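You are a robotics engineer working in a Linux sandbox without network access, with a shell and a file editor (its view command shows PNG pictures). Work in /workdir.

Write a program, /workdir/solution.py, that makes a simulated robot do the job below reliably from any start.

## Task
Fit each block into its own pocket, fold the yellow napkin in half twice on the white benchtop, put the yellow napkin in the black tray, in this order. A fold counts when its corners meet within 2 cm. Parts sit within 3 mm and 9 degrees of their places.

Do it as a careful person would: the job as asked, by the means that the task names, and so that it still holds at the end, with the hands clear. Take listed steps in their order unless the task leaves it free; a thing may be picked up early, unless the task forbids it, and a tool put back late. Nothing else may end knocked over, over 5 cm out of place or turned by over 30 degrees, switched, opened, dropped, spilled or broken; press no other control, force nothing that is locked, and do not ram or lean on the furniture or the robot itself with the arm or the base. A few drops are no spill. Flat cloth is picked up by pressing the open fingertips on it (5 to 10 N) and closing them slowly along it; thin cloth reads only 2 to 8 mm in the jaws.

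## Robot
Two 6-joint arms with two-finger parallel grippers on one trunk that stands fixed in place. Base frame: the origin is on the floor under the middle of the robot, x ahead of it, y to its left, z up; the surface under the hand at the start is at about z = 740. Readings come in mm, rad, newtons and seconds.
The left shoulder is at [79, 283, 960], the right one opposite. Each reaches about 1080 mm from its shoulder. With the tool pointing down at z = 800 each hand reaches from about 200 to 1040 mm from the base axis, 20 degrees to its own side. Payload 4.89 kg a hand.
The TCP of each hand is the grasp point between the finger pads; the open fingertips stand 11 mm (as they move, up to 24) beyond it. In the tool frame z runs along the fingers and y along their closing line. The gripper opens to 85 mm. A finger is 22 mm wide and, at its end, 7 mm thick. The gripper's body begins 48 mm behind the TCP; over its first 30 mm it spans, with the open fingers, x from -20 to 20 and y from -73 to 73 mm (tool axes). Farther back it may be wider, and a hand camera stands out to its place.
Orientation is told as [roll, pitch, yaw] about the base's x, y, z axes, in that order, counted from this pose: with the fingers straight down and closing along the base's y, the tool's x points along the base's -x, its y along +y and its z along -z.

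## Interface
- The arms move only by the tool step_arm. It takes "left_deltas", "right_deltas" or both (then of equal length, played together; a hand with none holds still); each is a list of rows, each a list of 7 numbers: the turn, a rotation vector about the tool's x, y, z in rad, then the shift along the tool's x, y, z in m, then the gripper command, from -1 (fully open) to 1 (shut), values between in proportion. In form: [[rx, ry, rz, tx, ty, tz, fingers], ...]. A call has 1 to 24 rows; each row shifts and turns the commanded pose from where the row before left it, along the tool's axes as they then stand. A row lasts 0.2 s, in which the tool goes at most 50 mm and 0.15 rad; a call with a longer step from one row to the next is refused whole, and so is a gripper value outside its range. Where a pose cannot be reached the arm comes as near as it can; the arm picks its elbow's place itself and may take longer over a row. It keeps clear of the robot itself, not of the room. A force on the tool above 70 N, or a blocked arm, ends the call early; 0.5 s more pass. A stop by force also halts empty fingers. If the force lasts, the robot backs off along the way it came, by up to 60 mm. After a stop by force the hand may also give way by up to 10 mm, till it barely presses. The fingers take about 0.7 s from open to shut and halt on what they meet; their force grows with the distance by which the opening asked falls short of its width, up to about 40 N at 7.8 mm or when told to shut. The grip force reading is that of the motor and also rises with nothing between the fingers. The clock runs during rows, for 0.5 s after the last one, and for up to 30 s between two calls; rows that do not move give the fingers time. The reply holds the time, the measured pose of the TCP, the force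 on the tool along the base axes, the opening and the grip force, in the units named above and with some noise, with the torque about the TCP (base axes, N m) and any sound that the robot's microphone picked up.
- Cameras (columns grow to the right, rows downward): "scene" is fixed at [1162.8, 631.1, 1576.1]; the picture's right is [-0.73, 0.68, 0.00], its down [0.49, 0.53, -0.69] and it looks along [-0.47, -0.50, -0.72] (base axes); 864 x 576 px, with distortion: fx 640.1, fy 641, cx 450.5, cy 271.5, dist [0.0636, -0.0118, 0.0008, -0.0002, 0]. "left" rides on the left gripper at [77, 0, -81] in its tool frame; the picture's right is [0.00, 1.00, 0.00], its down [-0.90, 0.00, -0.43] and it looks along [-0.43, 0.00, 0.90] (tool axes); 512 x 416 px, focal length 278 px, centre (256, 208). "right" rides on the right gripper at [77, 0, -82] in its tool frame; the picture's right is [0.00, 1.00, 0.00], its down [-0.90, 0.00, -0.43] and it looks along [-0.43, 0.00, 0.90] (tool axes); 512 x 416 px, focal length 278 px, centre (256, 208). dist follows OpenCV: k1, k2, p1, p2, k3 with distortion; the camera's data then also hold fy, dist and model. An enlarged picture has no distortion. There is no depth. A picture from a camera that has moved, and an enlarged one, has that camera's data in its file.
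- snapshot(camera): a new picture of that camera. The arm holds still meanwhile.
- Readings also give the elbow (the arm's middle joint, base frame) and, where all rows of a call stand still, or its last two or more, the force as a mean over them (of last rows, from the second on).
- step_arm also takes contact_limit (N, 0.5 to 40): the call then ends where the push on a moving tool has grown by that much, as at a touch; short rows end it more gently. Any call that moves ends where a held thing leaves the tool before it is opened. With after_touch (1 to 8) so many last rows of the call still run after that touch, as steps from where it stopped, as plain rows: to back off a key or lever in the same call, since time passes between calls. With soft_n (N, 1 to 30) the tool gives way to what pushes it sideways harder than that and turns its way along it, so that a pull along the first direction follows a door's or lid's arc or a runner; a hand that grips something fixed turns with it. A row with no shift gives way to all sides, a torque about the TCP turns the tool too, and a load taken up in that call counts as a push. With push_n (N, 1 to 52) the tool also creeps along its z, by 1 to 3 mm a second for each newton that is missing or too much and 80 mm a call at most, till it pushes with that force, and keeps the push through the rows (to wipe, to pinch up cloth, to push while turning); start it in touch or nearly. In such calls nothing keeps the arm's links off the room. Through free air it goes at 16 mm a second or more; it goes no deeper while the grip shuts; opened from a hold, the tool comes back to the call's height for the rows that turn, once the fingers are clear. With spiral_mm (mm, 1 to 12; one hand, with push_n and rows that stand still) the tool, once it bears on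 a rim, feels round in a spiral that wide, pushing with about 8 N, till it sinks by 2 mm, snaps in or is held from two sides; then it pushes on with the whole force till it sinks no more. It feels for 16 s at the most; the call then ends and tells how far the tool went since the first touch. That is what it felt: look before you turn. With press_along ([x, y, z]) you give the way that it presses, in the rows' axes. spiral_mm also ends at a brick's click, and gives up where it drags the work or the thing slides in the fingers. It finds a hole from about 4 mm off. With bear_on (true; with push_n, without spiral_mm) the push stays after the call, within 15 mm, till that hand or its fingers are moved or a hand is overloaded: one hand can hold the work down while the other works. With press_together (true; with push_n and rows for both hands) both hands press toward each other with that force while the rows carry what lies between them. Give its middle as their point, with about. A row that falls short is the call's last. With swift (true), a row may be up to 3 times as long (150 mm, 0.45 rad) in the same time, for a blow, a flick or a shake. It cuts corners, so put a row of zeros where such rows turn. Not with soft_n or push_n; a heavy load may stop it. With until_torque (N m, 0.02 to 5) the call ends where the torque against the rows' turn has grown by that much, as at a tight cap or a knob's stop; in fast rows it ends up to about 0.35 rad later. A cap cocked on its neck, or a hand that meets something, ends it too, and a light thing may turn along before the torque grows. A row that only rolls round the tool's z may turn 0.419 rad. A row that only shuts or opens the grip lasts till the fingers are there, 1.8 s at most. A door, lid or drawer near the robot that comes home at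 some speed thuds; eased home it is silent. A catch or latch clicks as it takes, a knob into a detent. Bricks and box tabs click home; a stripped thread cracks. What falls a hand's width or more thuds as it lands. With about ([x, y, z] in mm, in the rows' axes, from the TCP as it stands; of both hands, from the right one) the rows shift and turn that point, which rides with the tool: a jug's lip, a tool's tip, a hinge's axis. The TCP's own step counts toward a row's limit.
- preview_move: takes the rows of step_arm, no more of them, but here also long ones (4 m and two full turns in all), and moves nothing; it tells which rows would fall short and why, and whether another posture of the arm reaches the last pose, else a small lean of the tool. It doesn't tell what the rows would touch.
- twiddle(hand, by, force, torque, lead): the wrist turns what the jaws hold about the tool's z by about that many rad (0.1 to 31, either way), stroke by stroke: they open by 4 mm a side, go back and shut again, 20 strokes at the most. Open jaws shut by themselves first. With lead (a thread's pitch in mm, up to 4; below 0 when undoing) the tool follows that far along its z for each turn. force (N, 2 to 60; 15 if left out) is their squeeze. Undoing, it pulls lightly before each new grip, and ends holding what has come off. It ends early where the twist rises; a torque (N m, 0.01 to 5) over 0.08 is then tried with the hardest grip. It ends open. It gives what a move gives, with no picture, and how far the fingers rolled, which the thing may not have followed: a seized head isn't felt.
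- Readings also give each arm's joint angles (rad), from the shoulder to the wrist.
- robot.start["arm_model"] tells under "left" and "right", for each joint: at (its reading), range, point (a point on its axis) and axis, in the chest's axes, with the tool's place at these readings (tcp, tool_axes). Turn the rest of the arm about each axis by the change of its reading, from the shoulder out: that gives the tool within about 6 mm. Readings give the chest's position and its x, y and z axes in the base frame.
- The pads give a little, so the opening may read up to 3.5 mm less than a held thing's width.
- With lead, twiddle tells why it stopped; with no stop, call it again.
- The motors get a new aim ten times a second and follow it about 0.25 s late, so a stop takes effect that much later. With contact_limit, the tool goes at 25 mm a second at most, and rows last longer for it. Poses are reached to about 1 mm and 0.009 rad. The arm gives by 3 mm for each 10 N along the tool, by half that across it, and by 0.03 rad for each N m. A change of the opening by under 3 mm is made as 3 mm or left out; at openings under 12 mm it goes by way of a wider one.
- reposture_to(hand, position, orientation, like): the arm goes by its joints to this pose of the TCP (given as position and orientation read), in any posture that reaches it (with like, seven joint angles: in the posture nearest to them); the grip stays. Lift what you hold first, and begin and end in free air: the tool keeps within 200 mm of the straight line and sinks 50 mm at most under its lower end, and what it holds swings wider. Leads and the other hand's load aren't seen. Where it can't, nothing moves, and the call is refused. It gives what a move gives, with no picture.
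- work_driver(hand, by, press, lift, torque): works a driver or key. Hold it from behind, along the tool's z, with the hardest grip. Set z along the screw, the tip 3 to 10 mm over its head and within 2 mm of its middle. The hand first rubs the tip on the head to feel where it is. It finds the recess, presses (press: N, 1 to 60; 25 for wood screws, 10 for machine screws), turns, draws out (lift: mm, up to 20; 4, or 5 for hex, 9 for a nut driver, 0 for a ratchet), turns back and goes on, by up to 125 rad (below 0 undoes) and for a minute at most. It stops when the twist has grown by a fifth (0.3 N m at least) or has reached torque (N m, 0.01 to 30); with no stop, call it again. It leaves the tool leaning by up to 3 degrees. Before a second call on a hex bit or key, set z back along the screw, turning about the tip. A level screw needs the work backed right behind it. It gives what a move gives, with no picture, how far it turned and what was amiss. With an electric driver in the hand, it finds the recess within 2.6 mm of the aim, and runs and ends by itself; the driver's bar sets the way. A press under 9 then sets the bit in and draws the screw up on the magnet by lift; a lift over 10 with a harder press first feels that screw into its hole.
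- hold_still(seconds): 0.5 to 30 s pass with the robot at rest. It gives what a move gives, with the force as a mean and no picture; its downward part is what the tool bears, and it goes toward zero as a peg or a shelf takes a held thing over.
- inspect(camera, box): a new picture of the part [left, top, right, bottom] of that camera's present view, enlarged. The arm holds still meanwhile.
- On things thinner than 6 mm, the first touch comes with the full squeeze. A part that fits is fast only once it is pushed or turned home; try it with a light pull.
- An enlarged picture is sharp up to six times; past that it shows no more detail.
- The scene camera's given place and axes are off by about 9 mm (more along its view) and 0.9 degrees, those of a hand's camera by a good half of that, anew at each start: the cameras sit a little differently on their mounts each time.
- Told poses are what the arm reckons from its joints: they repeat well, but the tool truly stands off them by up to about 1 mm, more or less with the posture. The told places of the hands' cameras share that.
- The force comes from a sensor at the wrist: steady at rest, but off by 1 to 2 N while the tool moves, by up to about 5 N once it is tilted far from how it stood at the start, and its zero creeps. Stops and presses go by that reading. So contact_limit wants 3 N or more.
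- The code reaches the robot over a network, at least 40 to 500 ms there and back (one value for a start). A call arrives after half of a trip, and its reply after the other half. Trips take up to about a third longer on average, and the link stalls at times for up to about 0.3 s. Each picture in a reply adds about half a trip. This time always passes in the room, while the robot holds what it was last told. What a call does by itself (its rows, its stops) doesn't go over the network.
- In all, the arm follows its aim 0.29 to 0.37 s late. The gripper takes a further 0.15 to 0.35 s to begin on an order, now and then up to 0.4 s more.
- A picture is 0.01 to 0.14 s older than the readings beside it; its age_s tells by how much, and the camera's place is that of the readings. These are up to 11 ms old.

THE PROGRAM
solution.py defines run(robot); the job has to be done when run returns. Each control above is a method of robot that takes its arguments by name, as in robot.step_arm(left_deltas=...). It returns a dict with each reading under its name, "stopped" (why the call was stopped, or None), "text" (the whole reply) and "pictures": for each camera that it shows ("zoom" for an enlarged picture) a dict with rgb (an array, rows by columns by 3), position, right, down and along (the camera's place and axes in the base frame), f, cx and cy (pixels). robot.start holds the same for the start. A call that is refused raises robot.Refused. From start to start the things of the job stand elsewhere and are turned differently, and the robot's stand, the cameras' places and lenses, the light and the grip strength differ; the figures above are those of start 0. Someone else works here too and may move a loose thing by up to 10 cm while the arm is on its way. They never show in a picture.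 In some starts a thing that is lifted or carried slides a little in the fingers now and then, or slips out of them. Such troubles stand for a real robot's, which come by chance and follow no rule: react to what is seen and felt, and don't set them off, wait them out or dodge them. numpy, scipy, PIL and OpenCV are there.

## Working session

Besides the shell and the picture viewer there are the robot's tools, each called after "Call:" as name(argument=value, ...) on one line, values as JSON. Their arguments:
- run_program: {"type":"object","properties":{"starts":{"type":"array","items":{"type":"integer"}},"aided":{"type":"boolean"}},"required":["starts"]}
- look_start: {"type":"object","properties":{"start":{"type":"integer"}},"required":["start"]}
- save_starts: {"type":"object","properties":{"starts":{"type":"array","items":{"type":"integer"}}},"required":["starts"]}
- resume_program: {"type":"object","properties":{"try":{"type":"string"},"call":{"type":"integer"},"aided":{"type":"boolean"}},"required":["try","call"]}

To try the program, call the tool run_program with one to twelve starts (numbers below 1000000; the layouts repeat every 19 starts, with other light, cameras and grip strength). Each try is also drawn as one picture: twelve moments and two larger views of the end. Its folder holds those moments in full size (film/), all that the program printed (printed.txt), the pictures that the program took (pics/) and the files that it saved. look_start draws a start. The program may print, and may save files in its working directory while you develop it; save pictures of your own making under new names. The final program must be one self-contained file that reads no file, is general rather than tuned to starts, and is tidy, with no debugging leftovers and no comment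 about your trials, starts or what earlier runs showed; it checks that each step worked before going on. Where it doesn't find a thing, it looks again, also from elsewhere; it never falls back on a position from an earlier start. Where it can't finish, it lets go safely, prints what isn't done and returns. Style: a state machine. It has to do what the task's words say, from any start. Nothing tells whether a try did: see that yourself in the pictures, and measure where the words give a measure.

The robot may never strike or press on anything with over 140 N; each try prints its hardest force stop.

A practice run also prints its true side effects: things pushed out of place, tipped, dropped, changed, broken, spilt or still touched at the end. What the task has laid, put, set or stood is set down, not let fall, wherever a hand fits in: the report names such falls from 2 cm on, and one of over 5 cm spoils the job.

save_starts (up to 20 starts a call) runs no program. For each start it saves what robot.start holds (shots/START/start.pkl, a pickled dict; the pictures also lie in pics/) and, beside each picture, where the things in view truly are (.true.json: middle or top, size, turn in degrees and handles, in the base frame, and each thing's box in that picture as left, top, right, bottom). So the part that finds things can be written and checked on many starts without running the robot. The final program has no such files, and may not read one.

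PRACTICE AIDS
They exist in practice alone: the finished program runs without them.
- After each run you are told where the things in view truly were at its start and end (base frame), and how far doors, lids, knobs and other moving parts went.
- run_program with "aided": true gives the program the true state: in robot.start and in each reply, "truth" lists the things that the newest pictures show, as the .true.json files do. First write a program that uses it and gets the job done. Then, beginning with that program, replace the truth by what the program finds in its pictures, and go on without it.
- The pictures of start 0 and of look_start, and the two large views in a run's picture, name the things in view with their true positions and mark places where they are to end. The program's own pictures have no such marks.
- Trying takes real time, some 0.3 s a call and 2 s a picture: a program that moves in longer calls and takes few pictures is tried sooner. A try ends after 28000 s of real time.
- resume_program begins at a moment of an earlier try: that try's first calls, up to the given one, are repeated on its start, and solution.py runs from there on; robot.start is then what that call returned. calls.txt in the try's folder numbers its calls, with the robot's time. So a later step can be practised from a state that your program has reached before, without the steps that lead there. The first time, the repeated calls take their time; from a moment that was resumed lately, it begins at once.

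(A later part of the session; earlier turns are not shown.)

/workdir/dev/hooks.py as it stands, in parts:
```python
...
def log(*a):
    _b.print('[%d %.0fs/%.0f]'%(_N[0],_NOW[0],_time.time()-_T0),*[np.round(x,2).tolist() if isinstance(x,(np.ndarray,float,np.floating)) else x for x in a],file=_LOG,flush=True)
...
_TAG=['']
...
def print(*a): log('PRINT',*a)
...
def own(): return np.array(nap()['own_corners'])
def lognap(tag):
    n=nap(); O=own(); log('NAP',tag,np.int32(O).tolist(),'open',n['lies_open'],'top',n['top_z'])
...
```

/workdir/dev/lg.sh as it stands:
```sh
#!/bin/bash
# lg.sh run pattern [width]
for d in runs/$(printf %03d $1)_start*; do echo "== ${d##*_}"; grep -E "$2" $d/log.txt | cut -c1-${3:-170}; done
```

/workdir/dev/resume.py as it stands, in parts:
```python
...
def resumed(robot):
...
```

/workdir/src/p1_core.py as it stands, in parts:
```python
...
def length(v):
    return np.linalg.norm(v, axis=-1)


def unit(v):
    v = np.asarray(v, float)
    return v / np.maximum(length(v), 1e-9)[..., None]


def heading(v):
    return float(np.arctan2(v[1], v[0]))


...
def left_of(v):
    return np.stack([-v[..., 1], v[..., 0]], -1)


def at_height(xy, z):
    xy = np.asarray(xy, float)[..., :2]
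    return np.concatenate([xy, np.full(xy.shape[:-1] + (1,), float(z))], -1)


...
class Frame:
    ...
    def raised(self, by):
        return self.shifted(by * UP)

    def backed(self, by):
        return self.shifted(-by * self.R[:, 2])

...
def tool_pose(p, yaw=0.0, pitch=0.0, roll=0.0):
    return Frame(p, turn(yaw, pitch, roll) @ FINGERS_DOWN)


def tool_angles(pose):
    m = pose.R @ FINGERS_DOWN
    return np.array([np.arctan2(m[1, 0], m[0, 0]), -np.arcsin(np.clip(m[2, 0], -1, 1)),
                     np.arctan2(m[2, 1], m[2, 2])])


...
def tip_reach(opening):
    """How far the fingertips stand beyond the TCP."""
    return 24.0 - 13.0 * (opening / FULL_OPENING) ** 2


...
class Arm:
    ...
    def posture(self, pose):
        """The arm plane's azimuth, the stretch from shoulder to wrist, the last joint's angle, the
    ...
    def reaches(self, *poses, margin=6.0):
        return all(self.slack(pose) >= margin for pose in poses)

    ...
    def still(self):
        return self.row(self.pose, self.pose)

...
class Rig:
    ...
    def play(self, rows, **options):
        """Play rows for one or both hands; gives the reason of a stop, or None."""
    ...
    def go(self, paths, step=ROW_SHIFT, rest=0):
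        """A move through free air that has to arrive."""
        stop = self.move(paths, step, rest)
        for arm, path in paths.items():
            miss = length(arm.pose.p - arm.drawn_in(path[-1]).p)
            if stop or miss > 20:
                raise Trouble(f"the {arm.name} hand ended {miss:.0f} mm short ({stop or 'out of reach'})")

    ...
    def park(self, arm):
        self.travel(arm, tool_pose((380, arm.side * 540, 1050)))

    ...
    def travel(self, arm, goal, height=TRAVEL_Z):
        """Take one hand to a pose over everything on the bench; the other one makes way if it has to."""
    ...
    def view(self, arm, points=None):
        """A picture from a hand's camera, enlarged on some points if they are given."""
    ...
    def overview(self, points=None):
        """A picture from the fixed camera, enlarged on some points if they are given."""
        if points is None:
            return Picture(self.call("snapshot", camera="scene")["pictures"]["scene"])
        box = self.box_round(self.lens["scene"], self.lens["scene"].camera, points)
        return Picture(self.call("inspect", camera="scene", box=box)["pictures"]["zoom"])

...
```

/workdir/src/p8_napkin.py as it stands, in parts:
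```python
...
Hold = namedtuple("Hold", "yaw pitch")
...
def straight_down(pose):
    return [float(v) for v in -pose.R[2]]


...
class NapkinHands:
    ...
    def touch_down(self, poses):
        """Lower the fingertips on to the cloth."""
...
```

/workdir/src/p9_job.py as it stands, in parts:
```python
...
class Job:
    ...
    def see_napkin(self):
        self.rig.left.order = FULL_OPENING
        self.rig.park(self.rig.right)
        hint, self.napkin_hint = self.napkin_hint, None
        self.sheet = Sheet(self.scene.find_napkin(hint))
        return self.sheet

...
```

```bash
cd /workdir && cat src/p1_core.py
```

```text
"""Fit nine blocks into their pockets, fold the napkin twice and lay it in the tray.

Lengths are in mm, angles in rad, and places in the robot's base frame.
"""
from collections import namedtuple
from enum import Enum, auto
from itertools import product

import cv2
import numpy as np
from scipy import ndimage
from scipy.optimize import least_squares
from scipy.spatial.transform import Rotation

# ---------------------------------------------------------------- geometry

UP = np.array([0.0, 0.0, 1.0])
FINGERS_DOWN = np.diag([-1.0, 1.0, -1.0])
BENCH_Z = 740.0


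class Trouble(Exception):
    """A step did not work out; the text says what was seen or felt."""


def wrap(angle):
    return (angle + np.pi) % (2 * np.pi) - np.pi


def length(v):
    return np.linalg.norm(v, axis=-1)


def unit(v):
    v = np.asarray(v, float)
    return v / np.maximum(length(v), 1e-9)[..., None]


def heading(v):
    return float(np.arctan2(v[1], v[0]))


def towards(angle):
    return np.array([np.cos(angle), np.sin(angle)])


def left_of(v):
    return np.stack([-v[..., 1], v[..., 0]], -1)


def at_height(xy, z):
    xy = np.asarray(xy, float)[..., :2]
    return np.concatenate([xy, np.full(xy.shape[:-1] + (1,), float(z))], -1)


def turn(yaw=0.0, pitch=0.0, roll=0.0):
    cy, sy, cp, sp, cr, sr = (f(a) for a in (yaw, pitch, roll) for f in (np.cos, np.sin))
    return np.array([[cy * cp, cy * sp * sr - sy * cr, cy * sp * cr + sy * sr],
                     [sy * cp, sy * sp * sr + cy * cr, sy * sp * cr - cy * sr],
                     [-sp, cp * sr, cp * cr]])


def spin(rotvec):
    return cv2.Rodrigues(np.asarray(rotvec, float))[0]


def rotvec_of(axes):
    return Rotation.from_matrix(axes).as_rotvec()


class Frame:
    """A rigid placement: origin p and axes R (as columns)."""

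    def __init__(self, p, R=None):
        self.p = np.array(p, float)
        self.R = np.eye(3) if R is None else np.array(R, float)

    def __matmul__(self, other):
        return Frame(self.p + self.R @ other.p, self.R @ other.R)

    def inverse(self):
        return Frame(-self.R.T @ self.p, self.R.T)

    def carry(self, points):
        return np.asarray(points, float) @ self.R.T + self.p

    def local(self, points):
        return (np.asarray(points, float) - self.p) @ self.R

    def shifted(self, by):
        return Frame(self.p + by, self.R)

    def raised(self, by):
        return self.shifted(by * UP)

    def backed(self, by):
        return self.shifted(-by * self.R[:, 2])

    @property
    def yaw(self):
        return heading(self.R[:, 0])

    @property
    def lean(self):
        return float(np.arccos(np.clip(abs(self.R[2, 2]), 0, 1)))


def tool_pose(p, yaw=0.0, pitch=0.0, roll=0.0):
    return Frame(p, turn(yaw, pitch, roll) @ FINGERS_DOWN)


def tool_angles(pose):
    m = pose.R @ FINGERS_DOWN
    return np.array([np.arctan2(m[1, 0], m[0, 0]), -np.arcsin(np.clip(m[2, 0], -1, 1)),
                     np.arctan2(m[2, 1], m[2, 2])])


def outside_by(polygon, points):
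    """Signed distance of points from a convex, anticlockwise polygon (a lower bound outside)."""
    normals = -left_of(unit(np.roll(polygon, -1, 0) - polygon))
    return (points @ normals.T - (polygon * normals).sum(1)).max(-1)


def hull_of(points):
    return cv2.convexHull(np.float32(points))[:, 0].astype(float)


# ---------------------------------------------------------------- cameras

class Picture:
    """An image with its camera; `fix` corrects the told camera place, in the camera's own axes."""

    def __init__(self, data, fix=None):
        self.rgb = np.asarray(data["rgb"])
        axes = np.column_stack([data["right"], data["down"], data["along"]])
        u, _, vt = np.linalg.svd(axes)
        self.told = Frame(data["position"], u @ vt)
        self.camera = self.told if fix is None else self.told @ fix
        self.f = np.array([data["f"], data.get("fy", data["f"])], float)
        self.centre = np.array([data["cx"], data["cy"]], float) - 0.5
        self.size = np.array(self.rgb.shape[1::-1])
        if np.any(data.get("dist", 0)):
            matrix = np.array([[self.f[0], 0, self.centre[0]], [0, self.f[1], self.centre[1]], [0, 0, 1]])
            self.rgb = cv2.undistort(self.rgb, matrix, np.asarray(data["dist"], float))
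        self.hand = np.zeros(self.rgb.shape[:2], bool)
        self.tool = None

    def pixels(self, points, camera=None):
        q = (camera or self.camera).local(points)
        return self.centre + self.f * q[..., :2] / np.maximum(q[..., 2:], 1.0)

    def rays(self, pixels):
        q = (np.asarray(pixels, float) - self.centre) / self.f
        return unit(at_height(q, 1.0) @ self.camera.R.T)

    def on_level(self, pixels, z):
        d = self.rays(pixels)
        return self.camera.p + d * (z - self.camera.p[2]) / np.minimum(d[..., 2:], -1e-3)

    def scale_at(self, point):
        """Pixels to the mm at a point."""
        return self.f[0] / max(self.camera.local(point)[2], 1.0)

    def shows(self, pixels, margin=2):
        inside = ((pixels >= margin) & (pixels <= self.size - 1 - margin)).all(-1)
        ij = np.clip(np.round(pixels), 0, self.size - 1).astype(int)
        return inside & ~self.hand[ij[..., 1], ij[..., 0]]

    def outline_mask(self, points):
        mask = np.zeros(self.rgb.shape[:2], np.uint8)
        hull = hull_of(np.clip(self.pixels(points), -4000, 4000))
        cv2.fillConvexPoly(mask, np.int32(np.round(hull * 8)), 1, shift=3)
        return mask > 0


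def sample(image, pixels):
    """Bilinear samples of an image at an array of (column, row) places."""
    pixels = np.float32(pixels)
    flat = pixels.reshape(-1, 2)
    grid = np.resize(flat, (len(flat) // 1000 + 1, 1000, 2))
    values = cv2.remap(image, grid, None, cv2.INTER_LINEAR, borderMode=cv2.BORDER_REPLICATE)
    return values.reshape((-1,) + image.shape[2:])[:len(flat)].reshape(pixels.shape[:-1] + image.shape[2:])


# ---------------------------------------------------------------- the robot

FULL_OPENING = 85.0
ROW_TURN = 0.14
ROW_SHIFT = 46.0
TRAVEL_Z = BENCH_Z + 125
HAND_BALLS = np.array([(0, y, z, r) for y, z, r in ((22, 8, 16), (34, -25, 22), (36, -62, 32)) for y in (-y, y)]
                      + [(0, 0, -100, 45), (0, 0, -150, 45), (0, 0, -195, 45), (80, 0, -88, 36), (-48, 0, -110, 34)])

Posture = namedtuple("Posture", "azimuth stretch twist across wrist")


def tip_reach(opening):
    """How far the fingertips stand beyond the TCP."""
    return 24.0 - 13.0 * (opening / FULL_OPENING) ** 2


def box_corners(x, y, z):
    return np.array([(a, b, c) for a in x for b in y for c in z], float)


def hand_boxes(opening):
    """Finger pads, finger links, body and camera as (x, y, z) ranges in the tool frame."""
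    tip, pad = tip_reach(opening), opening / 2
    boxes = [((-38, 38), (-45, 45), (-150, -60)), ((-20, 20), (-66, 66), (-80, -42)),
             ((55, 105), (-24, 24), (-110, -62)), ((-70, -35), (-30, 30), (-140, -80))]
    for s in (-1, 1):
        boxes.append(((-11, 11), (s * pad, s * (pad + 8)), (tip - 38, tip)))
        boxes.append(((-14, 14), (s * pad, s * (pad + 28)), (-45, tip - 36)))
    return boxes


class Arm:
    """One arm: its reach, its readings and its camera's mount."""

    def __init__(self, name, start):
        model = start["arm_model"][name]
        points = np.array(model["point"], float)
        axes = np.array(model["axis"], float)
        tcp = np.array(model["tcp"], float)
        across = unit(axes[1])

        def in_plane(v):
            return float(length(v - (v @ across) * across))

        self.name = name
        self.side = 1 if name == "left" else -1
        self.base = np.array(start["chest position"], float) + at_height(points[0], points[1][2])
        self.upper, self.fore = in_plane(points[3] - points[1]), in_plane(points[4] - points[3])
        self.span = self.upper + self.fore
        self.offset = abs(float((tcp - points[0]) @ across))
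        self.wrist = abs(float((points[6] - points[5]) @ axes[5]))
        self.hand_length = abs(float((tcp - points[5]) @ axes[6]))
        self.twist_limit = float(model["range"][6][1])
        self.read(start)
        self.order = self.opening
        self.mount = self.pose.inverse() @ Picture(start["pictures"][name]).told
        self.fix = Frame([0, 0, 0])

    def read(self, reply):
        roll, pitch, yaw = reply[self.name + "_orientation"]
        self.pose = tool_pose(reply[self.name + "_position"], yaw, pitch, roll)
        self.opening = float(reply[self.name + "_gripper_width"])
        self.force = np.array(reply.get(self.name + "_mean force", reply[self.name + "_force"]), float)

    def posture(self, pose):
        """The arm plane's azimuth, the stretch from shoulder to wrist, the last joint's angle, the
        fingers' part across the arm plane and the place of the middle wrist joint."""
        z = pose.R[:, 2]
        w = pose.p - self.hand_length * z - self.base
        azimuth = heading(w) + self.side * np.arcsin(min(1.0, self.offset / max(np.hypot(w[0], w[1]), 1.0)))
        c, s = np.cos(azimuth), np.sin(azimuth)
        u = unit([-z[2] * c, -z[2] * s, z[0] * c + z[1] * s])
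        w = w - self.wrist * u
        twist = -wrap(np.pi - np.arctan2(u @ pose.R[:, 1], u @ pose.R[:, 0]))
        return Posture(azimuth, np.hypot(w[0] * c + w[1] * s, w[2]), twist, z[1] * c - z[0] * s, self.base + w)

    def slack(self, pose):
        """How much farther the arm could stretch; below zero where the pose is out of reach."""
        posture = self.posture(pose)
        if abs(posture.twist) > self.twist_limit - 0.04 or abs(posture.across) > 0.9 or posture.stretch < 150:
            return -1000.0
        return self.span - posture.stretch

    def bulk(self, pose):
        """Balls (x, y, z, radius) that enclose the hand, the wrist and the forearm."""
        posture = self.posture(pose)
        out = at_height(towards(posture.azimuth), 0)
        root = posture.wrist + self.side * self.offset * np.cross(UP, out)
        rise = np.arctan2((root - self.base)[2], (root - self.base) @ out)
        rise += np.arccos(np.clip((self.upper ** 2 + posture.stretch ** 2 - self.fore ** 2)
                                  / (2 * self.upper * posture.stretch), -1, 1))
        elbow = self.base + self.upper * (np.cos(rise) * out + np.sin(rise) * UP)
        joints = [pose.backed(self.hand_length).p, posture.wrist, root, elbow]
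        links = np.vstack([np.linspace(a, b, n) for a, b, n in zip(joints, joints[1:], (3, 4, 9))])
        return np.vstack([np.c_[pose.carry(HAND_BALLS[:, :3]), HAND_BALLS[:, 3]], np.c_[links, np.full(16, 56)]])

    def ground_room(self, pose):
        """How far the wrist and the forearm keep above the things on the bench."""
        links = self.bulk(pose)[len(HAND_BALLS):]
        return float((links[:, 2] - links[:, 3]).min() - BENCH_Z - 50)

    def leaning_out(self, pose, pivot):
        """The pose, leant about a point toward the shoulder as little as it takes to reach it."""
        axis = np.cross(at_height(towards(self.posture(pose).azimuth), 0), UP)
        for lean in np.arange(0, 1.3, 0.05):
            leant = Frame(pivot, spin(lean * axis)) @ pose.shifted(-pivot)
            if self.posture(leant).stretch < self.span - 15:
                break
        return leant

    def facing(self, target, distance, yaw=None):
        """A pose from which the camera has a good view of a target."""
        yaw = self.posture(tool_pose(target)).azimuth if yaw is None else yaw
        return self.leaning_out(tool_pose(target, yaw).backed(distance), np.asarray(target, float))

    def reaches(self, *poses, margin=6.0):
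        return all(self.slack(pose) >= margin for pose in poses)

    def angles(self, pose):
        """Yaw, pitch and roll, with the yaw counted so that the wrist never winds past its stop."""
        posture, angles = self.posture(pose), tool_angles(pose)
        angles[0] = posture.azimuth + posture.twist + wrap(angles[0] - posture.azimuth - posture.twist)
        return angles

    def drawn_in(self, pose):
        """The pose, drawn toward the shoulder as far as it takes to reach it."""
        inward = at_height(unit((self.base - pose.p)[:2]), 0)
        for _ in range(60):
            excess = self.posture(pose).stretch - self.span + 5
            if excess <= 0:
                break
            pose = pose.shifted(inward * max(excess, 1.0))
        return pose

    def between(self, a, b, fractions):
        first, last = self.angles(a), self.angles(b)
        return [self.drawn_in(tool_pose(a.p + (b.p - a.p) * t, *(first + (last - first) * t)))
                for t in fractions]

    def rows_needed(self, a, b, step):
        return max(length(b.p - a.p) / step, length(self.angles(b) - self.angles(a)) / ROW_TURN)

    def row(self, a, b):
        step = a.inverse() @ b
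        fingers = np.clip(1 - 2 * self.order / FULL_OPENING, -1, 1)
        return [float(v) for v in (*rotvec_of(step.R), *(step.p / 1000), fingers)]

    def still(self):
        return self.row(self.pose, self.pose)

    def hand_mask(self, picture):
        """Where this hand's own fingers show in its camera's picture."""
        mask = np.zeros(picture.rgb.shape[:2], bool)
        for x, y, z in hand_boxes(self.opening)[4:]:
            grown = [(min(r) - 1.5, max(r) + 1.5) for r in (x, y, z)]
            mask |= picture.outline_mask(picture.tool.carry(box_corners(*grown)))
        for x, y, z in [((-20, 20), (-75, 75), (-70, -36))]:
            mask |= picture.outline_mask(picture.tool.carry(box_corners(x, y, z)))
        return mask


class Rig:
    """The robot's controls, in terms of poses and pictures."""

    def __init__(self, robot):
        self.robot = robot
        self.left, self.right = self.arms = [Arm(name, robot.start) for name in ("left", "right")]
        self.lens = {name: Picture(data) for name, data in robot.start["pictures"].items()}
        self.reply = robot.start

    def other(self, arm):
        return self.right if arm is self.left else self.left

    def arm_gap(self, poses):
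        """The room between the two arms, with one or both at the given poses."""
        a, b = (arm.bulk(poses.get(arm, arm.pose)) for arm in self.arms)
        return float((length(a[:, None, :3] - b[:, :3]) - a[:, None, 3] - b[:, 3]).min())

    def call(self, control, **arguments):
        try:
            reply = getattr(self.robot, control)(**arguments)
        except self.robot.Refused as refusal:
            raise Trouble(f"{control} was refused: {refusal}") from None
        if "left_position" in reply:
            self.reply = reply
            for arm in self.arms:
                arm.read(reply)
        return reply

    def play(self, rows, **options):
        """Play rows for one or both hands; gives the reason of a stop, or None."""
        for first in range(0, len(next(iter(rows.values()))), 24):
            part = {arm.name + "_deltas": own[first:first + 24] for arm, own in rows.items()}
            reply = self.call("step_arm", **part, **options)
            if reply["stopped"]:
                return reply["stopped"]
        return None

    def plan_rows(self, paths, step):
        """Rows through each hand's way points; the hands pass their way points together."""
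        here = {arm: arm.pose for arm in paths}
        rows = {arm: [] for arm in paths}
        steps = np.broadcast_to(step, len(next(iter(paths.values()))))
        for goals, step in zip(zip(*paths.values()), steps):
            legs = dict(zip(paths, goals))
            count = max(1, int(np.ceil(max(a.rows_needed(here[a], g, step) for a, g in legs.items()))))
            for _ in range(30):
                fractions = np.arange(1, count + 1) / count
                poses = {a: [here[a]] + a.between(here[a], g, fractions) for a, g in legs.items()}
                new = {a: [a.row(p, q) for p, q in zip(own, own[1:])] for a, own in poses.items()}
                every = np.vstack(list(new.values()))
                if length(every[:, :3]).max() < 0.149 and length(every[:, 3:6]).max() < 0.0495:
                    break
                count += 1 + count // 5
            for arm in paths:
                rows[arm] += new[arm]
                here[arm] = poses[arm][-1]
        return rows

    def move(self, paths, step=ROW_SHIFT, rest=0, **options):
        """Move through way points at `step` mm a row; gives the reason of a stop, or None."""
        rows = self.plan_rows(paths, step)
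        return self.play({arm: own + [arm.still()] * rest for arm, own in rows.items()}, **options)

    def go(self, paths, step=ROW_SHIFT, rest=0):
        """A move through free air that has to arrive."""
        stop = self.move(paths, step, rest)
        for arm, path in paths.items():
            miss = length(arm.pose.p - arm.drawn_in(path[-1]).p)
            if stop or miss > 20:
                raise Trouble(f"the {arm.name} hand ended {miss:.0f} mm short ({stop or 'out of reach'})")

    def crossing(self, arm, goal, height):
        """Way points that rise to a safe height, cross over and come down on the goal."""
        return [arm.pose.raised(max(0.0, height - arm.pose.p[2])),
                goal.raised(max(0.0, height - goal.p[2])), goal]

    def park(self, arm):
        self.travel(arm, tool_pose((380, arm.side * 540, 1050)))

    def clear_way(self, paths):
        """Whether the arms keep apart along these way points."""
        here = {arm: arm.pose for arm in paths}
        for goals in zip(*paths.values()):
            legs = {arm: arm.between(here[arm], goal, (0.25, 0.5, 0.75, 1)) for arm, goal in zip(paths, goals)}
            if any(self.arm_gap(dict(zip(legs, poses))) < 5 for poses in zip(*legs.values())):
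                return False
            here = dict(zip(paths, goals))
        return True

    def travel(self, arm, goal, height=TRAVEL_Z):
        """Take one hand to a pose over everything on the bench; the other one makes way if it has to."""
        path = self.crossing(arm, goal, height)
        if not self.clear_way({arm: path}):
            other = self.other(arm)
            aside = other.pose.shifted((0, other.side * 150, 0))
            self.go({other: self.crossing(other, aside, height)[:2] + [tool_pose((380, other.side * 540, 1050))]})
        self.go({arm: path}, rest=1)

    def travel_both(self, goals, height=TRAVEL_Z):
        paths = {arm: self.crossing(arm, goal, height) for arm, goal in goals.items()}
        if not self.clear_way(paths):
            paths = {arm: self.crossing(arm, goal.shifted((0, arm.side * 120, 0)), height)[:2] + paths[arm][1:]
                     for arm, goal in goals.items()}
        self.go(paths)

    def set_fingers(self, openings, rest=1):
        for arm, opening in openings.items():
            arm.order = opening
        self.play({arm: [arm.still()] * (1 + rest) for arm in openings})

    def view(self, arm, points=None):
        """A picture from a hand's camera, enlarged on some points if they are given."""
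        if points is None:
            data = self.call("snapshot", camera=arm.name)["pictures"][arm.name]
        else:
            box = self.box_round(self.lens[arm.name], arm.pose @ arm.mount @ arm.fix, points)
            data = self.call("inspect", camera=arm.name, box=box)["pictures"]["zoom"]
        picture = Picture(data, arm.fix)
        picture.tool = picture.told @ arm.mount.inverse()
        picture.hand = arm.hand_mask(picture)
        return picture

    def overview(self, points=None):
        """A picture from the fixed camera, enlarged on some points if they are given."""
        if points is None:
            return Picture(self.call("snapshot", camera="scene")["pictures"]["scene"])
        box = self.box_round(self.lens["scene"], self.lens["scene"].camera, points)
        return Picture(self.call("inspect", camera="scene", box=box)["pictures"]["zoom"])

    @staticmethod
    def box_round(lens, camera, points):
        pixels = np.clip(lens.pixels(points, camera), 0, lens.size)
        low, high = pixels.min(0), pixels.max(0)
        half = lens.size * np.clip(((high - low) / lens.size).max(), 1 / 6, 1) / 2
        middle = np.clip((low + high) / 2, half, lens.size - half)
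        return [int(round(v)) for v in (*(middle - half), *(middle + half))]
```

```bash
cd /workdir && cat dev/sh.py dev/hooks.py dev/resume.py dev/tail.py mk.sh dev/L.sh; python3 dev/sh.py 6 320 29_15 a,b
```

```text
import sys,pickle,glob,numpy as np,cv2
# sh.py cols width run[,run..] sel[,sel..]   sel = number or tag prefix ; run = 005_10
cols,w=int(sys.argv[1]),int(sys.argv[2]); ims=[]
for r in sys.argv[3].split(','):
    a,b=r.split('_'); d=f'runs/{int(a):03d}_start{b}'
    for f in sorted(glob.glob(d+'/k/*.pkl')):
        k=pickle.load(open(f,'rb')); n=int(f.split('/')[-1][:-4])
        if any((s.isdigit() and int(s)==n) or (not s.isdigit() and k['tag'].startswith(s)) or s=='all' for s in sys.argv[4].split(',')):
            im=cv2.imdecode(k['data']['rgb'],1)[...,::-1].copy()
            im=np.uint8(np.clip(im*(225/max(40,np.percentile(im,99))),0,255))
            dd=k['data']; R=np.column_stack([dd['right'],dd['down'],dd['along']])
            for t in k['truth'] or []:
                if 'own_corners' in t and len(sys.argv)<6:
                    for i,c in enumerate(t['own_corners']):
                        q=(np.array(c)-dd['position'])@R
                        if q[2]>10:
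                            p=(int(dd['cx']+dd['f']*q[0]/q[2]),int(dd['cy']+dd['f']*q[1]/q[2]))
                            cv2.circle(im,p,4,(0,0,255),1); cv2.putText(im,str(i),(p[0]+4,p[1]-4),0,.5,(0,0,255),1)
            im=cv2.resize(im,(w,int(w*416/512)),interpolation=cv2.INTER_AREA)
            cv2.putText(im,f"{b} {n} {k['tag']}",(4,14),0,.45,(0,255,0),1); ims.append(im)
while len(ims)%cols: ims.append(ims[0]*0)
cv2.imwrite('v/a.png',np.vstack([np.hstack(ims[i:i+cols]) for i in range(0,len(ims),cols)]))
# ---- dev hooks
import builtins as _b, traceback as _tbk, pickle as _pk, time as _time, os as _os
_LOG=open('log.txt','w'); _T0=_time.time(); _N=[0]; _TRUTH={}; _NOW=[0.0]
def log(*a):
    _b.print('[%d %.0fs/%.0f]'%(_N[0],_NOW[0],_time.time()-_T0),*[np.round(x,2).tolist() if isinstance(x,(np.ndarray,float,np.floating)) else x for x in a],file=_LOG,flush=True)
def _note(r):
    for t in r.get('truth',[]) or []: _TRUTH[t['name']]=t
_call=Rig.call
def _logged(self,control,**kw):
    _N[0]+=1
    r=_call(self,control,**kw); _note(r); _NOW[0]=r.get('t') or _NOW[0]
    if control not in('snapshot','inspect'):
        arms=[a for a in self.arms if a.name+'_deltas' in kw]
        extra=[l for l in r['text'].split('\n') if not l.startswith(('t:','left_','right_','chest','left joints','right joints'))]
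        log(' ',control,max([len(v) for k,v in kw.items() if k.endswith('deltas')]+[0]),{k:v for k,v in kw.items() if not k.endswith('deltas')} or '',
            *['%s p%s a%s f%s w%.1f'%(a.name[0],a.pose.p.tolist(),tool_angles(a.pose).round(3).tolist(),a.force.round(1).tolist(),a.opening) for a in arms],*[e[:200] for e in extra])
    else:
        name=list(r['pictures'])[0]; d=dict(r['pictures'][name]); 
        d['rgb']=cv2.imencode('.png',d['rgb'])[1]
        _os.makedirs('k',exist_ok=True)
        _pk.dump(dict(data=d,camera=kw['camera'],truth=r.get('truth'),reply={k:v for k,v in self.reply.items() if k not in('pictures','text','truth')},
                      fix={a.name:(a.fix.p,a.fix.R) for a in self.arms},mount={a.name:(a.mount.p,a.mount.R) for a in self.arms},tag=_TAG[0],tint=_SC[0].tints.get(kw['camera']) if _SC[0] else None),open('k/%03d.pkl'%_N[0],'wb'))
        log('  pic',kw['camera'],_TAG[0])
    return r
_TAG=['']
Rig.call=_logged
_init=Rig.__init__
def _init2(self,robot):
    _init(self,robot); _note(robot.start); log('begin',_time.strftime('%H:%M:%S'))
Rig.__init__=_init2
def print(*a): log('PRINT',*a)
def _tb(sh):
    t=_TRUTH.get(sh.name+' block')
    if not t: return None
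    R=turn(np.radians(t['yaw'])); c=(sh.section.max(0)+sh.section.min(0))/2
    return Frame(np.array(t['centre'])-R@at_height(c,0),R)
_SC=[None]
def _wrapstate(name):
    f=getattr(Job,name)
    def g(self):
        _SC[0]=self.scene; _TAG[0]=name; h=self.block_hand
        log('STATE',name,h.shape.name if h.shape and 'block' in name else '')
        r=f(self)
        if name=='choose_block' and r is State.TAKE_BLOCK: log('GRIP',h.shape.name,'pocket' if h.for_pocket else 'STAGE','w',h.grip.width,'cost',h.grip.cost,np.degrees(tool_angles(h.grip.hold)).round())
        if name=='find_blocks': log('FOUND',len(self.scene.seated),{s.name[:4]:(round(float(length(f.p-_tb(s).p)),1) if _tb(s) else '?') for s,f in self.scene.loose.items()})
        return r
    setattr(Job,name,g)
for _s in State:
    if hasattr(Job,_s.name.lower()): _wrapstate(_s.name.lower())
_ch=BlockHand.check_hold
def _ch2(self,p,c):
    e=self.held(); old=self.hold; _ch(self,p,c); t=_tb(self.shape)
    log('HOLD',self.shape.name,'CHANGED' if self.hold is not old else 'kept','now-exp',self.held().p-e.p,np.degrees(rotvec_of(self.held().R@e.R.T)).round(),'true-exp',(t.p-e.p) if t else '',_TRUTH.get(self.shape.name+' block',{}).get('tilt'))
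BlockHand.check_hold=_ch2
_tr=Scene.track
def _tr2(self,shape,least):
    f=self.loose[shape]; r=_tr(self,shape,least); t=_tb(shape)
    log('TRACK',shape.name,least,'LOST' if r is None else 'ok','true-last',(t.p-f.p) if t else '', 'true-seen',(t.p-r.p) if t and r else ''); return r
Scene.track=_tr2
def nap(): return _TRUTH['yellow napkin']
def own(): return np.array(nap()['own_corners'])
def lognap(tag):
    n=nap(); O=own(); log('NAP',tag,np.int32(O).tolist(),'open',n['lies_open'],'top',n['top_z'])
def gaps(tag):
    O=own(); D=length(O[:,None]-O); log('GAPS',tag,np.int32(D[np.triu_indices(4,1)]).tolist(),'MAX %.0f'%D.max())
_sn=Job.see_napkin
def _sn2(self):
    s=_sn(self); c=s.cloth; aided='yellow napkin' in _TRUTH
    if aided: lognap(_TAG[0])
    log('CLOTH area',c.area/340**2,'sides',np.int32(length(s.sides)),'misfit %.0f'%s.misfit,'hems',[(int(h.span),sum(h.cornered)) for h in c.hems[:4]])
    try:
        if c.area>0.7*340**2: log('LACKS',[np.int32(np.round(s.weave(k,5).lacks[:,0])).tolist() for k in range(4)],[bool(s.open_from(k)) for k in range(4)])
        if _TAG[0]=='check_half':
            k=s.side_facing((-1,0)); log('LEDGES',self.pale_on_top,np.int32(np.round(s.weave(k+1,5,self.pale_on_top,-24).lacks.T*[[-1],[1]])).tolist(),'along',np.int32(np.round(s.weave(k,4,least=-14).lacks.T)).tolist())
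    except Exception as e: log('ERR',repr(e))
    if _TAG[0].startswith('check'):
        if aided: gaps(_TAG[0])
        O=own()[:,:2] if aided else s.corners
        if _TAG[0]=='check_half': O=s.corners
        t=_TAG[0]; _TAG[0]='s_'+t; self.rig.overview(prism(np.vstack([s.corners+25,s.corners-25]),740,770)); _TAG[0]=t
    return s
Job.see_napkin=_sn2
def glance(H,tag):
    t=_TAG[0]; _TAG[0]=tag; P=np.array([tip_of(a)[:2] for a in H.holds]); z=max(tip_of(a)[2] for a in H.holds)
    H.rig.overview(prism(np.vstack([P+90,P-90]),740,z+20)); _TAG[0]=t
    if 'yellow napkin' in _TRUTH: lognap(tag)
_pi=NapkinHands.pinch
def _pi2(self,g):
    log('PINCH line %.2f cost %.2f'%(g.line-ACROSS,g.cost),*[(a.name[0],g.places[a].round().tolist(),np.round(h,2).tolist(),'corner at %.0f'%length(own()[:,:2]-g.places[a]).min() if 'yellow napkin' in _TRUTH else '') for a,h in g.holds.items()])
    try: _pi(self,g)
    finally: log('PINCHED',[a.opening for a in g.holds])
    if g.opening==FOLD_OPENING:
        t=_TAG[0]; _TAG[0]='p_'+t
        for a in g.holds:
            p=tip_of(a); y=a.pose.R[:,1]; self.rig.view(a,np.array([p+50*y,p-50*y,p+UP*30,p-UP*20]))
        _TAG[0]=t
NapkinHands.pinch=_pi2
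_ga=NapkinHands.gather
def _ga2(self,arm,*a):
    try: _ga(self,arm,*a)
    finally: log('GATHERED',arm.opening)
    t=_TAG[0]; _TAG[0]='p_'+t; p=tip_of(arm); y=arm.pose.R[:,1]; self.rig.view(arm,np.array([p+50*y,p-50*y,p+UP*30,p-UP*20])); _TAG[0]=t
NapkinHands.gather=_ga2
_ha=NapkinHands.hang
def _ha2(self,here,start):
    _ha(self,here,start)
    if _TAG[0]!='spread': glance(self,'h_'+_TAG[0])
NapkinHands.hang=_ha2
_dt=NapkinHands.draw_taut
def _dt2(self,s):
    r=_dt(self,s); log('TAUT',r); return r
NapkinHands.draw_taut=_dt2
_D={'model': {'left': {'at': [0.05637, 0.22811, 0.0, 1.54165, 1.77064, 1.57045, 0.0562], 'range': [[-2.96706, 2.96706], [-1.65806, 1.95477], [0.0, 0.0], [0.03491, 2.86234], [-1.15192, 4.76475], [-2.96706, 2.96706], [-3.05433, 3.05433]], 'point': [[60.0, 420.0, 0.0], [52.2, 282.2, 0.0], [52.2, 282.2, 0.0], [155.5, 407.6, 414.0], [539.2, 386.0, 336.5], [532.1, 259.2, 336.5], [632.0, 253.5, 236.6]], 'axis': [[0.0, 0.0, -1.0], [0.0563, 0.9984, 0.0], [0.0, 0.0, 0.0], [0.0563, 0.9984, 0.0], [-0.0563, -0.9984, 0.0], [0.9984, -0.0563, 0.0009], [-0.0008, 0.0003, 1.0]], 'slides': [False, False, False, False, False, False, False], 'tcp': [632.1, 253.5, 94.6], 'tool_axes': [[-1.0, 0.0001, -0.0008], [0.0001, 1.0, -0.0003], [0.0008, -0.0003, -1.0]]}, 'right': {'at': [-0.09495, 0.24051, 0.0, 1.71391, 1.95512, 1.57097, -0.09477], 'range': [[-2.96706, 2.96706], [-1.65806, 1.95477], [0.0, 0.0], [0.03491, 2.86234], [-1.15192, 4.76475], [-2.96706, 2.96706], [-3.05433, 3.05433]], 'point': [[60.0, -420.0, 0.0], [73.1, -282.6, 0.0], [73.1, -282.6, 0.0], [161.4, -422.6, 412.8], [523.3, -457.1, 266.0], [535.3, -330.7, 266.0], [635.0, -340.2, 166.1]], 'axis': [[0.0, 0.0, 1.0], [0.0948, 0.9955, 0.0], [0.0, 0.0, 0.0], [0.0948, 0.9955, 0.0], [-0.0948, -0.9955, 0.0], [-0.9955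, 0.0948, -0.0006], [0.0006, -0.0002, -1.0]], 'slides': [False, False, False, False, False, False, False], 'tcp': [635.0, -340.2, 24.1], 'tool_axes': [[-1.0, 0.0001, -0.0006], [0.0001, 1.0, -0.0002], [0.0006, -0.0002, -1.0]]}}, 'chest': [0.1, 0.1, 960.1], 'fix': [[-3.3265528304944127, -0.7284228611250457, -0.35675427953181627], [[0.999994875993356, 0.00038769098928279105, 0.0031776851211895276], [-0.0003715248396605019, 0.9999869951134364, -0.0050864106493441735], [-0.0031796157513315363, 0.0050852039975870685, 0.9999820152102621]]], 'tints': {'scene': [1.0186335403726707, 1.0272108843537415, 0.9540000000000001], 'left': [1.0870445344129556, 1.008298755186722, 0.9054054054054054]}, 'board': [955.0, 77.0, 40.0], 'tray': [770.0, -485.0]}
def resumed(robot):
    _pk.dump(_D,open('shim.pkl','wb'))
    class P:
        Refused=robot.Refused
        def __getattr__(s,n): return getattr(robot,n)
    p=P(); r=dict(robot.hold_still(seconds=0.5)); pics={}
    for c in ('left','right','scene'):
        q=robot.snapshot(camera=c); pics[c]=q['pictures'][c]; _note(q)
    r.update(arm_model=_D['model'],pictures=pics); r['chest position']=_D['chest']; p.start=r
    job=Job(p); S=job.scene; job.rig.left.fix=Frame(*_D['fix']); S.tints.update({k:np.array(v) for k,v in _D['tints'].items()})
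    S.board=Frame([*_D['board'][:2],760],turn(np.radians(_D['board'][2]))); S.tray=Frame([*_D['tray'],740]); S.front=_D['tray'][0]-197; S.seated=set(SHAPES)
    _SC[0]=S; return job
def run(robot):
    resumed(robot).run(State.LOOK_AT_NAPKIN)
_run=run
def run(robot):
    try: _run(robot)
    except Exception as e:
        log('CRASH',_tbk.format_exc()); _b.print('CRASH',repr(e)[:80])
#!/bin/bash
cd /workdir; cat src/p*.py dev/hooks.py "$@" dev/tail.py > solution.py; python3 -m py_compile solution.py && python3 dev/smoke.py
#!/bin/bash
/workdir/dev/lg.sh $1 'STATE (sp|sm|fo|st|ma)|NAP [lc]|LACKS|LEDGES|GAPS|PINCHED|TAUT|PRINT|CRASH|GATH' 190 | sed -E 's/^\[([0-9]+) [^]]*\]/\1/; s/, /,/g; s/look_at_napkin //'
```

View /workdir/v/a.png

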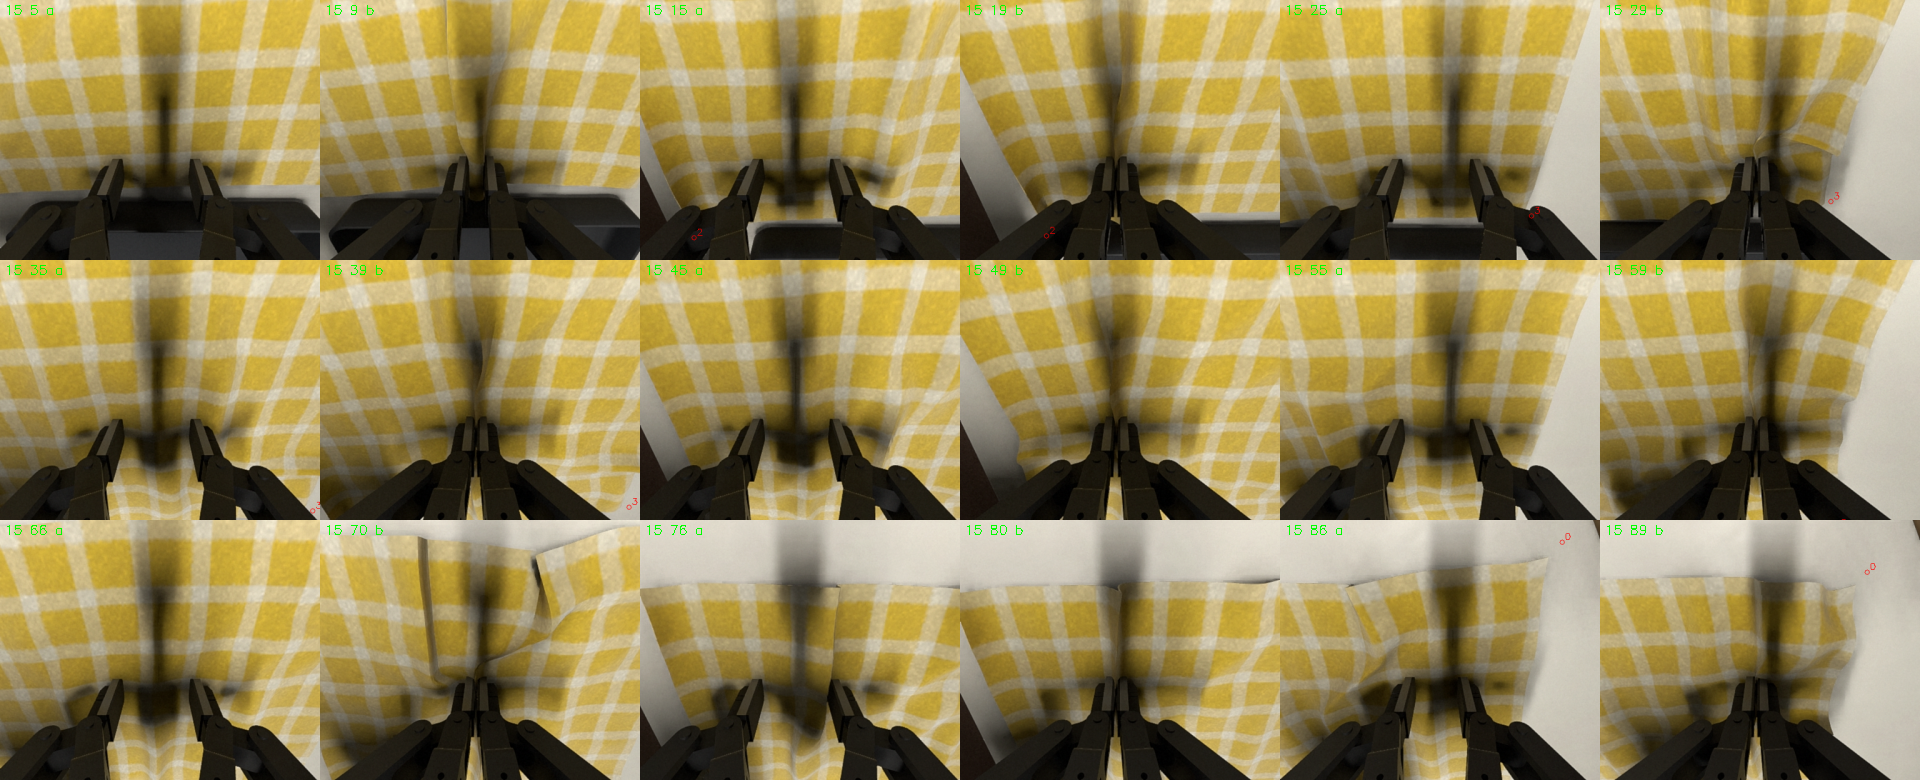

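```bash
cd /workdir && python3 dev/sh.py 3 560 27_15 p_fold,h_fold; dev/L.sh 27 | tail -22
```

```text
55 GAPS check_half [37,325,335,335,345,14] MAX 346
56 STATE fold_twice 
62 PINCHED [3.3,3.0]
75 NAP check_quarter [[627,-133,750],[616,-158,741],[609,-153,750],[590,-166,741]] open 0.28 top 763.0
75 GAPS check_quarter [28,26,50,12,27,24] MAX 50
76 STATE spread 
80 PINCHED [4.8,1.9]
83 TAUT 144.9
95 NAP [[671,-92,741],[688,-154,741],[755,-281,747],[777,-303,758]] open 0.36 top 774.0
95 STATE spread 
99 PINCHED [2.2,3.3]
102 TAUT 348.68
113 NAP [[877,-38,750],[857,-80,742],[774,-353,742],[788,-337,741]] open 0.28 top 776.0
113 STATE spread 
120 PINCHED [4.4,3.0]
123 TAUT 310.38
135 NAP [[840,-3,741],[840,-33,749],[774,-281,749],[809,-286,743]] open 0.23 top 782.0
135 STATE spread 
142 PINCHED [4.1,1.9]
145 TAUT 333.72
157 NAP [[846,-28,753],[856,-34,750],[790,-333,747],[758,-274,749]] open 0.33 top 776.0
157 PRINT GIVE_UP 9
```

View /workdir/v/a.png

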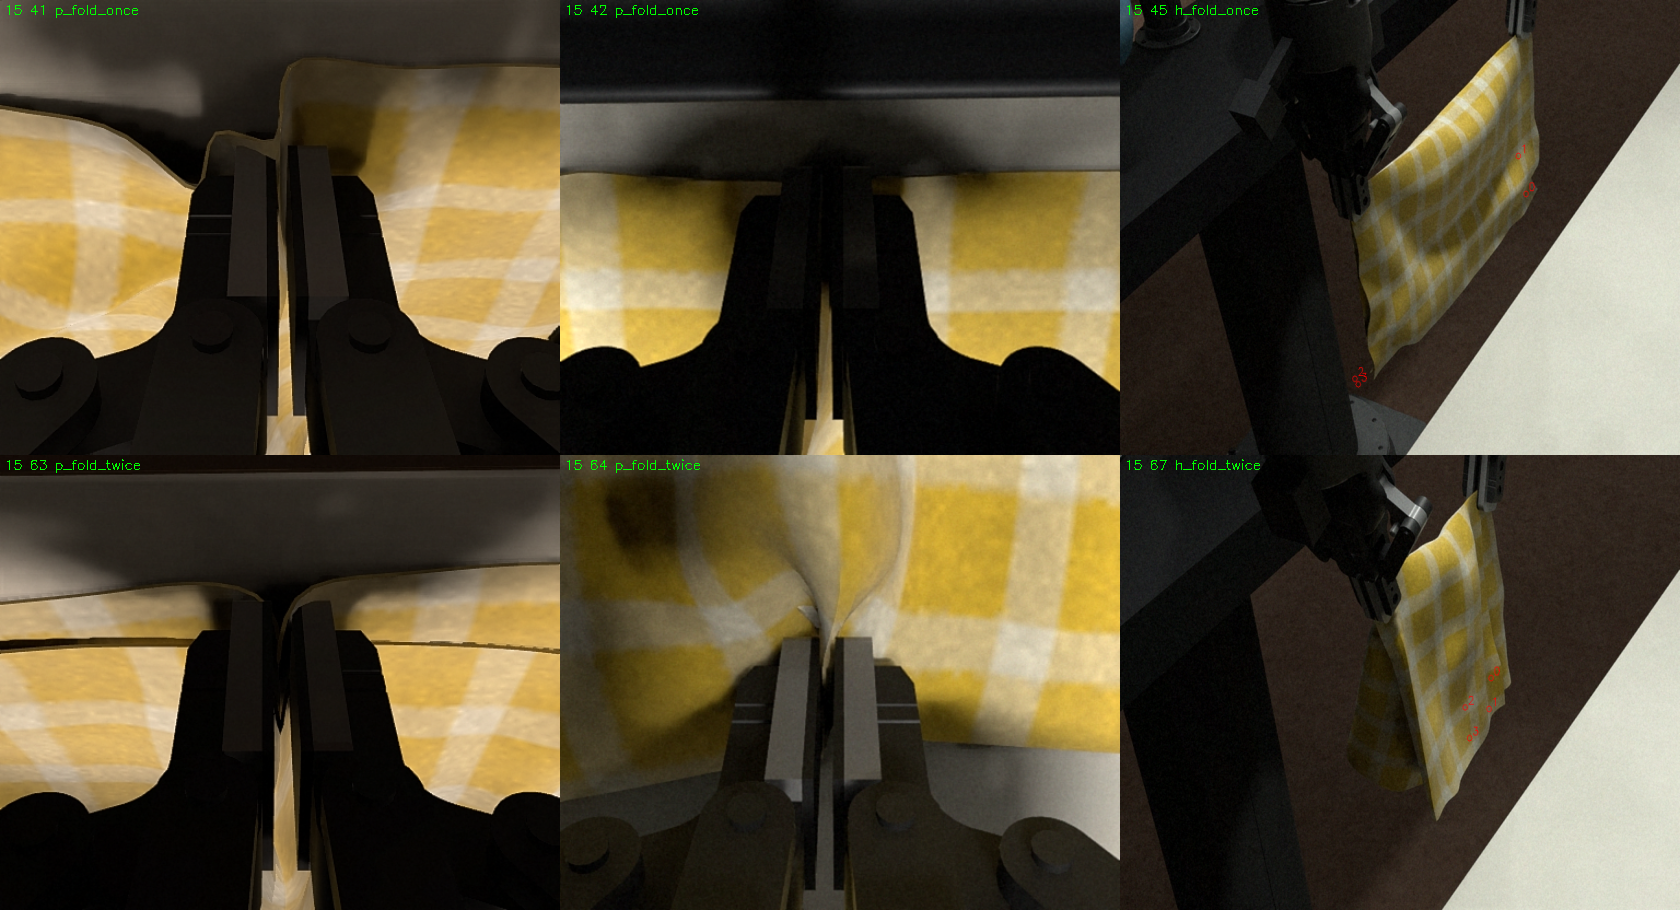

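```bash
cd /workdir
cat > dev/x6.py <<'E'
def tq(job,arm):
    r=job.rig.reply; return float(np.array(r[arm.name+'_ft_torque'])@arm.pose.R[:,0])
def ptrial(job,arm,k,t,roll,force,method,opening=50,close=True):
    H=job.napkin_hands; rig=job.rig; O=own()[:,:2]; a,b=O[k],O[(k+1)%4]; u=unit(b-a); n=left_of(u)*np.sign((O.mean(0)-a)@left_of(u))
    at=a+(b-a)*t+17*n
    poses=[tool_pose(at_height(at,740),heading(n)+f,0,roll).backed(tip_reach(opening)) for f in (np.pi,0)]
    pose=min(poses,key=lambda p:abs(arm.posture(p).twist)+100*(not arm.reaches(p)))
    arm.order=opening; rig.travel(arm,pose.raised(25),height=800); rig.play({arm:[arm.still()]*2}); z0=tq(job,arm); H.holds={arm:Hold(0,0)}; H.touch_down({arm:pose})
    opt=dict(push_n=force,press_along=straight_down(pose)); T=[]; p0=arm.pose.p.copy()
    def note(): T.append((round(100*(tq(job,arm)-z0)),round(1000*tool_angles(arm.pose)[2])))
    rig.play({arm:[arm.still()]*3},**opt); note()
    if method.startswith('soft'):
        for _ in range(2): rig.play({arm:[arm.still()]*4},soft_n=1,**opt); note()
    if method=='man':
        for _ in range(6):
            e=tq(job,arm)-z0
            if abs(e)<0.07: break
            row=arm.still(); row[0]=e*0.035; row[4]=e*0.035*tip_reach(opening)/1000
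            rig.play({arm:[row,arm.still(),arm.still()]},**opt); note()
    drift=(arm.pose.p-p0)[:2]; moved=None; w=None
    if close:
        if method=='soft2': opt['soft_n']=1
        _TAG[0]='a'; rig.view(arm); A=own()[:,:2]
        rows=[]
        for arm.order in (*np.arange(opening,12.4,-6.25),0): rows.append(arm.still())
        rig.play({arm:rows},**opt); note(); w=arm.opening
        _TAG[0]='b'; rig.view(arm); B=own()[:,:2]; s=np.sign(u@arm.pose.R[:2,1]); d=(arm.pose.p-p0)[:2]-drift
        moved=[round(float((B[k]-A[k]-d)@u)),round(float(-(B[(k+1)%4]-A[(k+1)%4]-d)@u))][::int(-s)]
        rows=[]; o=(3,*np.arange(12.5,opening+1,6.25)); opt.pop('soft_n',0)
        for before,arm.order in zip(o,o[1:]): rows+=[arm.row(arm.pose,arm.pose.raised(tip_reach(arm.order)-tip_reach(before))),arm.still()]
        while rows:
            stop=rig.play({arm:rows},**opt); rows=rows[3:] if stop else []
    log('PT hem',k,t,'roll',roll,'F',force,method,'| tq,roll',T,'drift',drift.round(1).tolist(),'moved +y,-y',moved,'w',w)
    rig.go({arm:[arm.pose.raised(40)]},step=10); H.holds={}
    if close: _TAG[0]='c'; rig.view(arm); log('BACK',np.int32(np.round(length(own()[:,:2]-A))).tolist())
def run(robot):
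    job=resumed(robot); L,R=job.rig.arms; job.rig.park(L); job.rig.park(R); job.rig.overview(); lognap('start')
    O=own(); mids=(O+np.roll(O,-1,0))/2; near,far,right,left=mids[:,0].argmin(),mids[:,0].argmax(),mids[:,1].argmin(),mids[:,1].argmax()
    V=[(near,.5,.02,10,'soft',50,False),(near,.5,-.02,10,'soft',50,False),(near,.5,.02,10,'man',50,False),(near,.5,-.02,10,'man',50,False),
       (near,.5,.01,10,'man'),(left,.5,-.01,10,'man'),(right,.5,.01,10,'soft2'),(far,.5,-.01,10,'soft2'),
       (near,.3,0,7,'none'),(left,.3,0,10,'none'),(right,.3,0.01,10,'none'),(near,.7,-0.01,10,'none'),(left,.7,0,10,'man',38),(right,.7,0,10,'man',38)]
    for v in V:
        try: ptrial(job,R,*v)
        except Trouble as e: print(e); job.rig.go({R:[R.pose.raised(30)]})
    _TAG[0]='look'; job.see_napkin()
E
./mk.sh dev/resume.py dev/x6.py 2>&1 | tail -3
```

```text
smoke ok
```

Call:
resume_program(try="009_start15", call=267, aided=true)

```text
start 15: the program ran to its end; ended at 806 s after 153 calls; force stops 0; side effects: none; picture: runs/030_start15/film.png
truly, at the start (base frame, mm): block board middle [955.0, 77.0, 750.0], turned 40.0 degrees; square block middle [925.0, 253.0, 761.0], turned 166.0 degrees; round block middle [708.0, 32.0, 761.0], turned -103.0 degrees; hexagonal block middle [652.0, -49.0, 761.0], turned -45.0 degrees; triangular block middle [817.0, 362.0, 761.0], turned 133.0 degrees; oblong block middle [677.0, 112.0, 761.0], turned -30.0 degrees; half-round block middle [810.0, 13.0, 761.0], turned -86.0 degrees; pentagonal block middle [741.0, 303.0, 761.0], turned 18.0 degrees; oval block middle [792.0, 108.0, 761.0], turned -159.0 degrees; trapezoid block middle [647.0, 395.0, 761.0], turned -75.0 degrees; yellow napkin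 middle [818.0, -199.0, 760.0], its own corners [[808.0, -108.0, 741.0], [742.0, -179.0, 741.0], [819.0, -292.0, 741.0], [905.0, -139.0, 741.0]], 27% lying open; white benchtop top [925.0, -150.0, 740.0], turned -90.0 degrees; kit tray top [770.0, -485.0, 744.0], turned -90.0 degrees; black tray middle [770.0, -485.0, 755.0], turned -90.0 degrees
truly, at the end (base frame, mm): block board middle [955.0, 77.0, 750.0], turned 40.0 degrees; square block middle [877.0, 84.0, 768.0], turned 129.0 degrees; round block middle [919.0, 119.0, 768.0], turned -95.0 degrees; hexagonal block middle [962.0, 155.0, 768.0], turned -21.0 degrees; triangular block middle [910.0, 37.0, 768.0], turned 160.0 degrees; oblong block middle [955.0, 77.0, 768.0], turned 39.0 degrees; half-round block middle [997.0, 114.0, 768.0], turned 40.0 degrees; pentagonal block middle [948.0, 0.0, 768.0], turned -33.0 degrees; oval block middle [990.0, 34.0, 768.0], turned -141.0 degrees; trapezoid block middle [1034.0, 69.0, 768.0], turned 40.0 degrees; yellow napkin middle [747.0, -191.0, 742.0], its own corners [[911.0, -32.0, 745.0], [599.0, -27.0, 753.0], [591.0, -357.0, 753.0], [896.0, -356.0, 741.0]], 92% lying open; white benchtop top [925.0, -150.0, 740.0], turned -90.0 degrees; kit tray top [770.0, -485.0, 744.0], turned -90.0 degrees
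```

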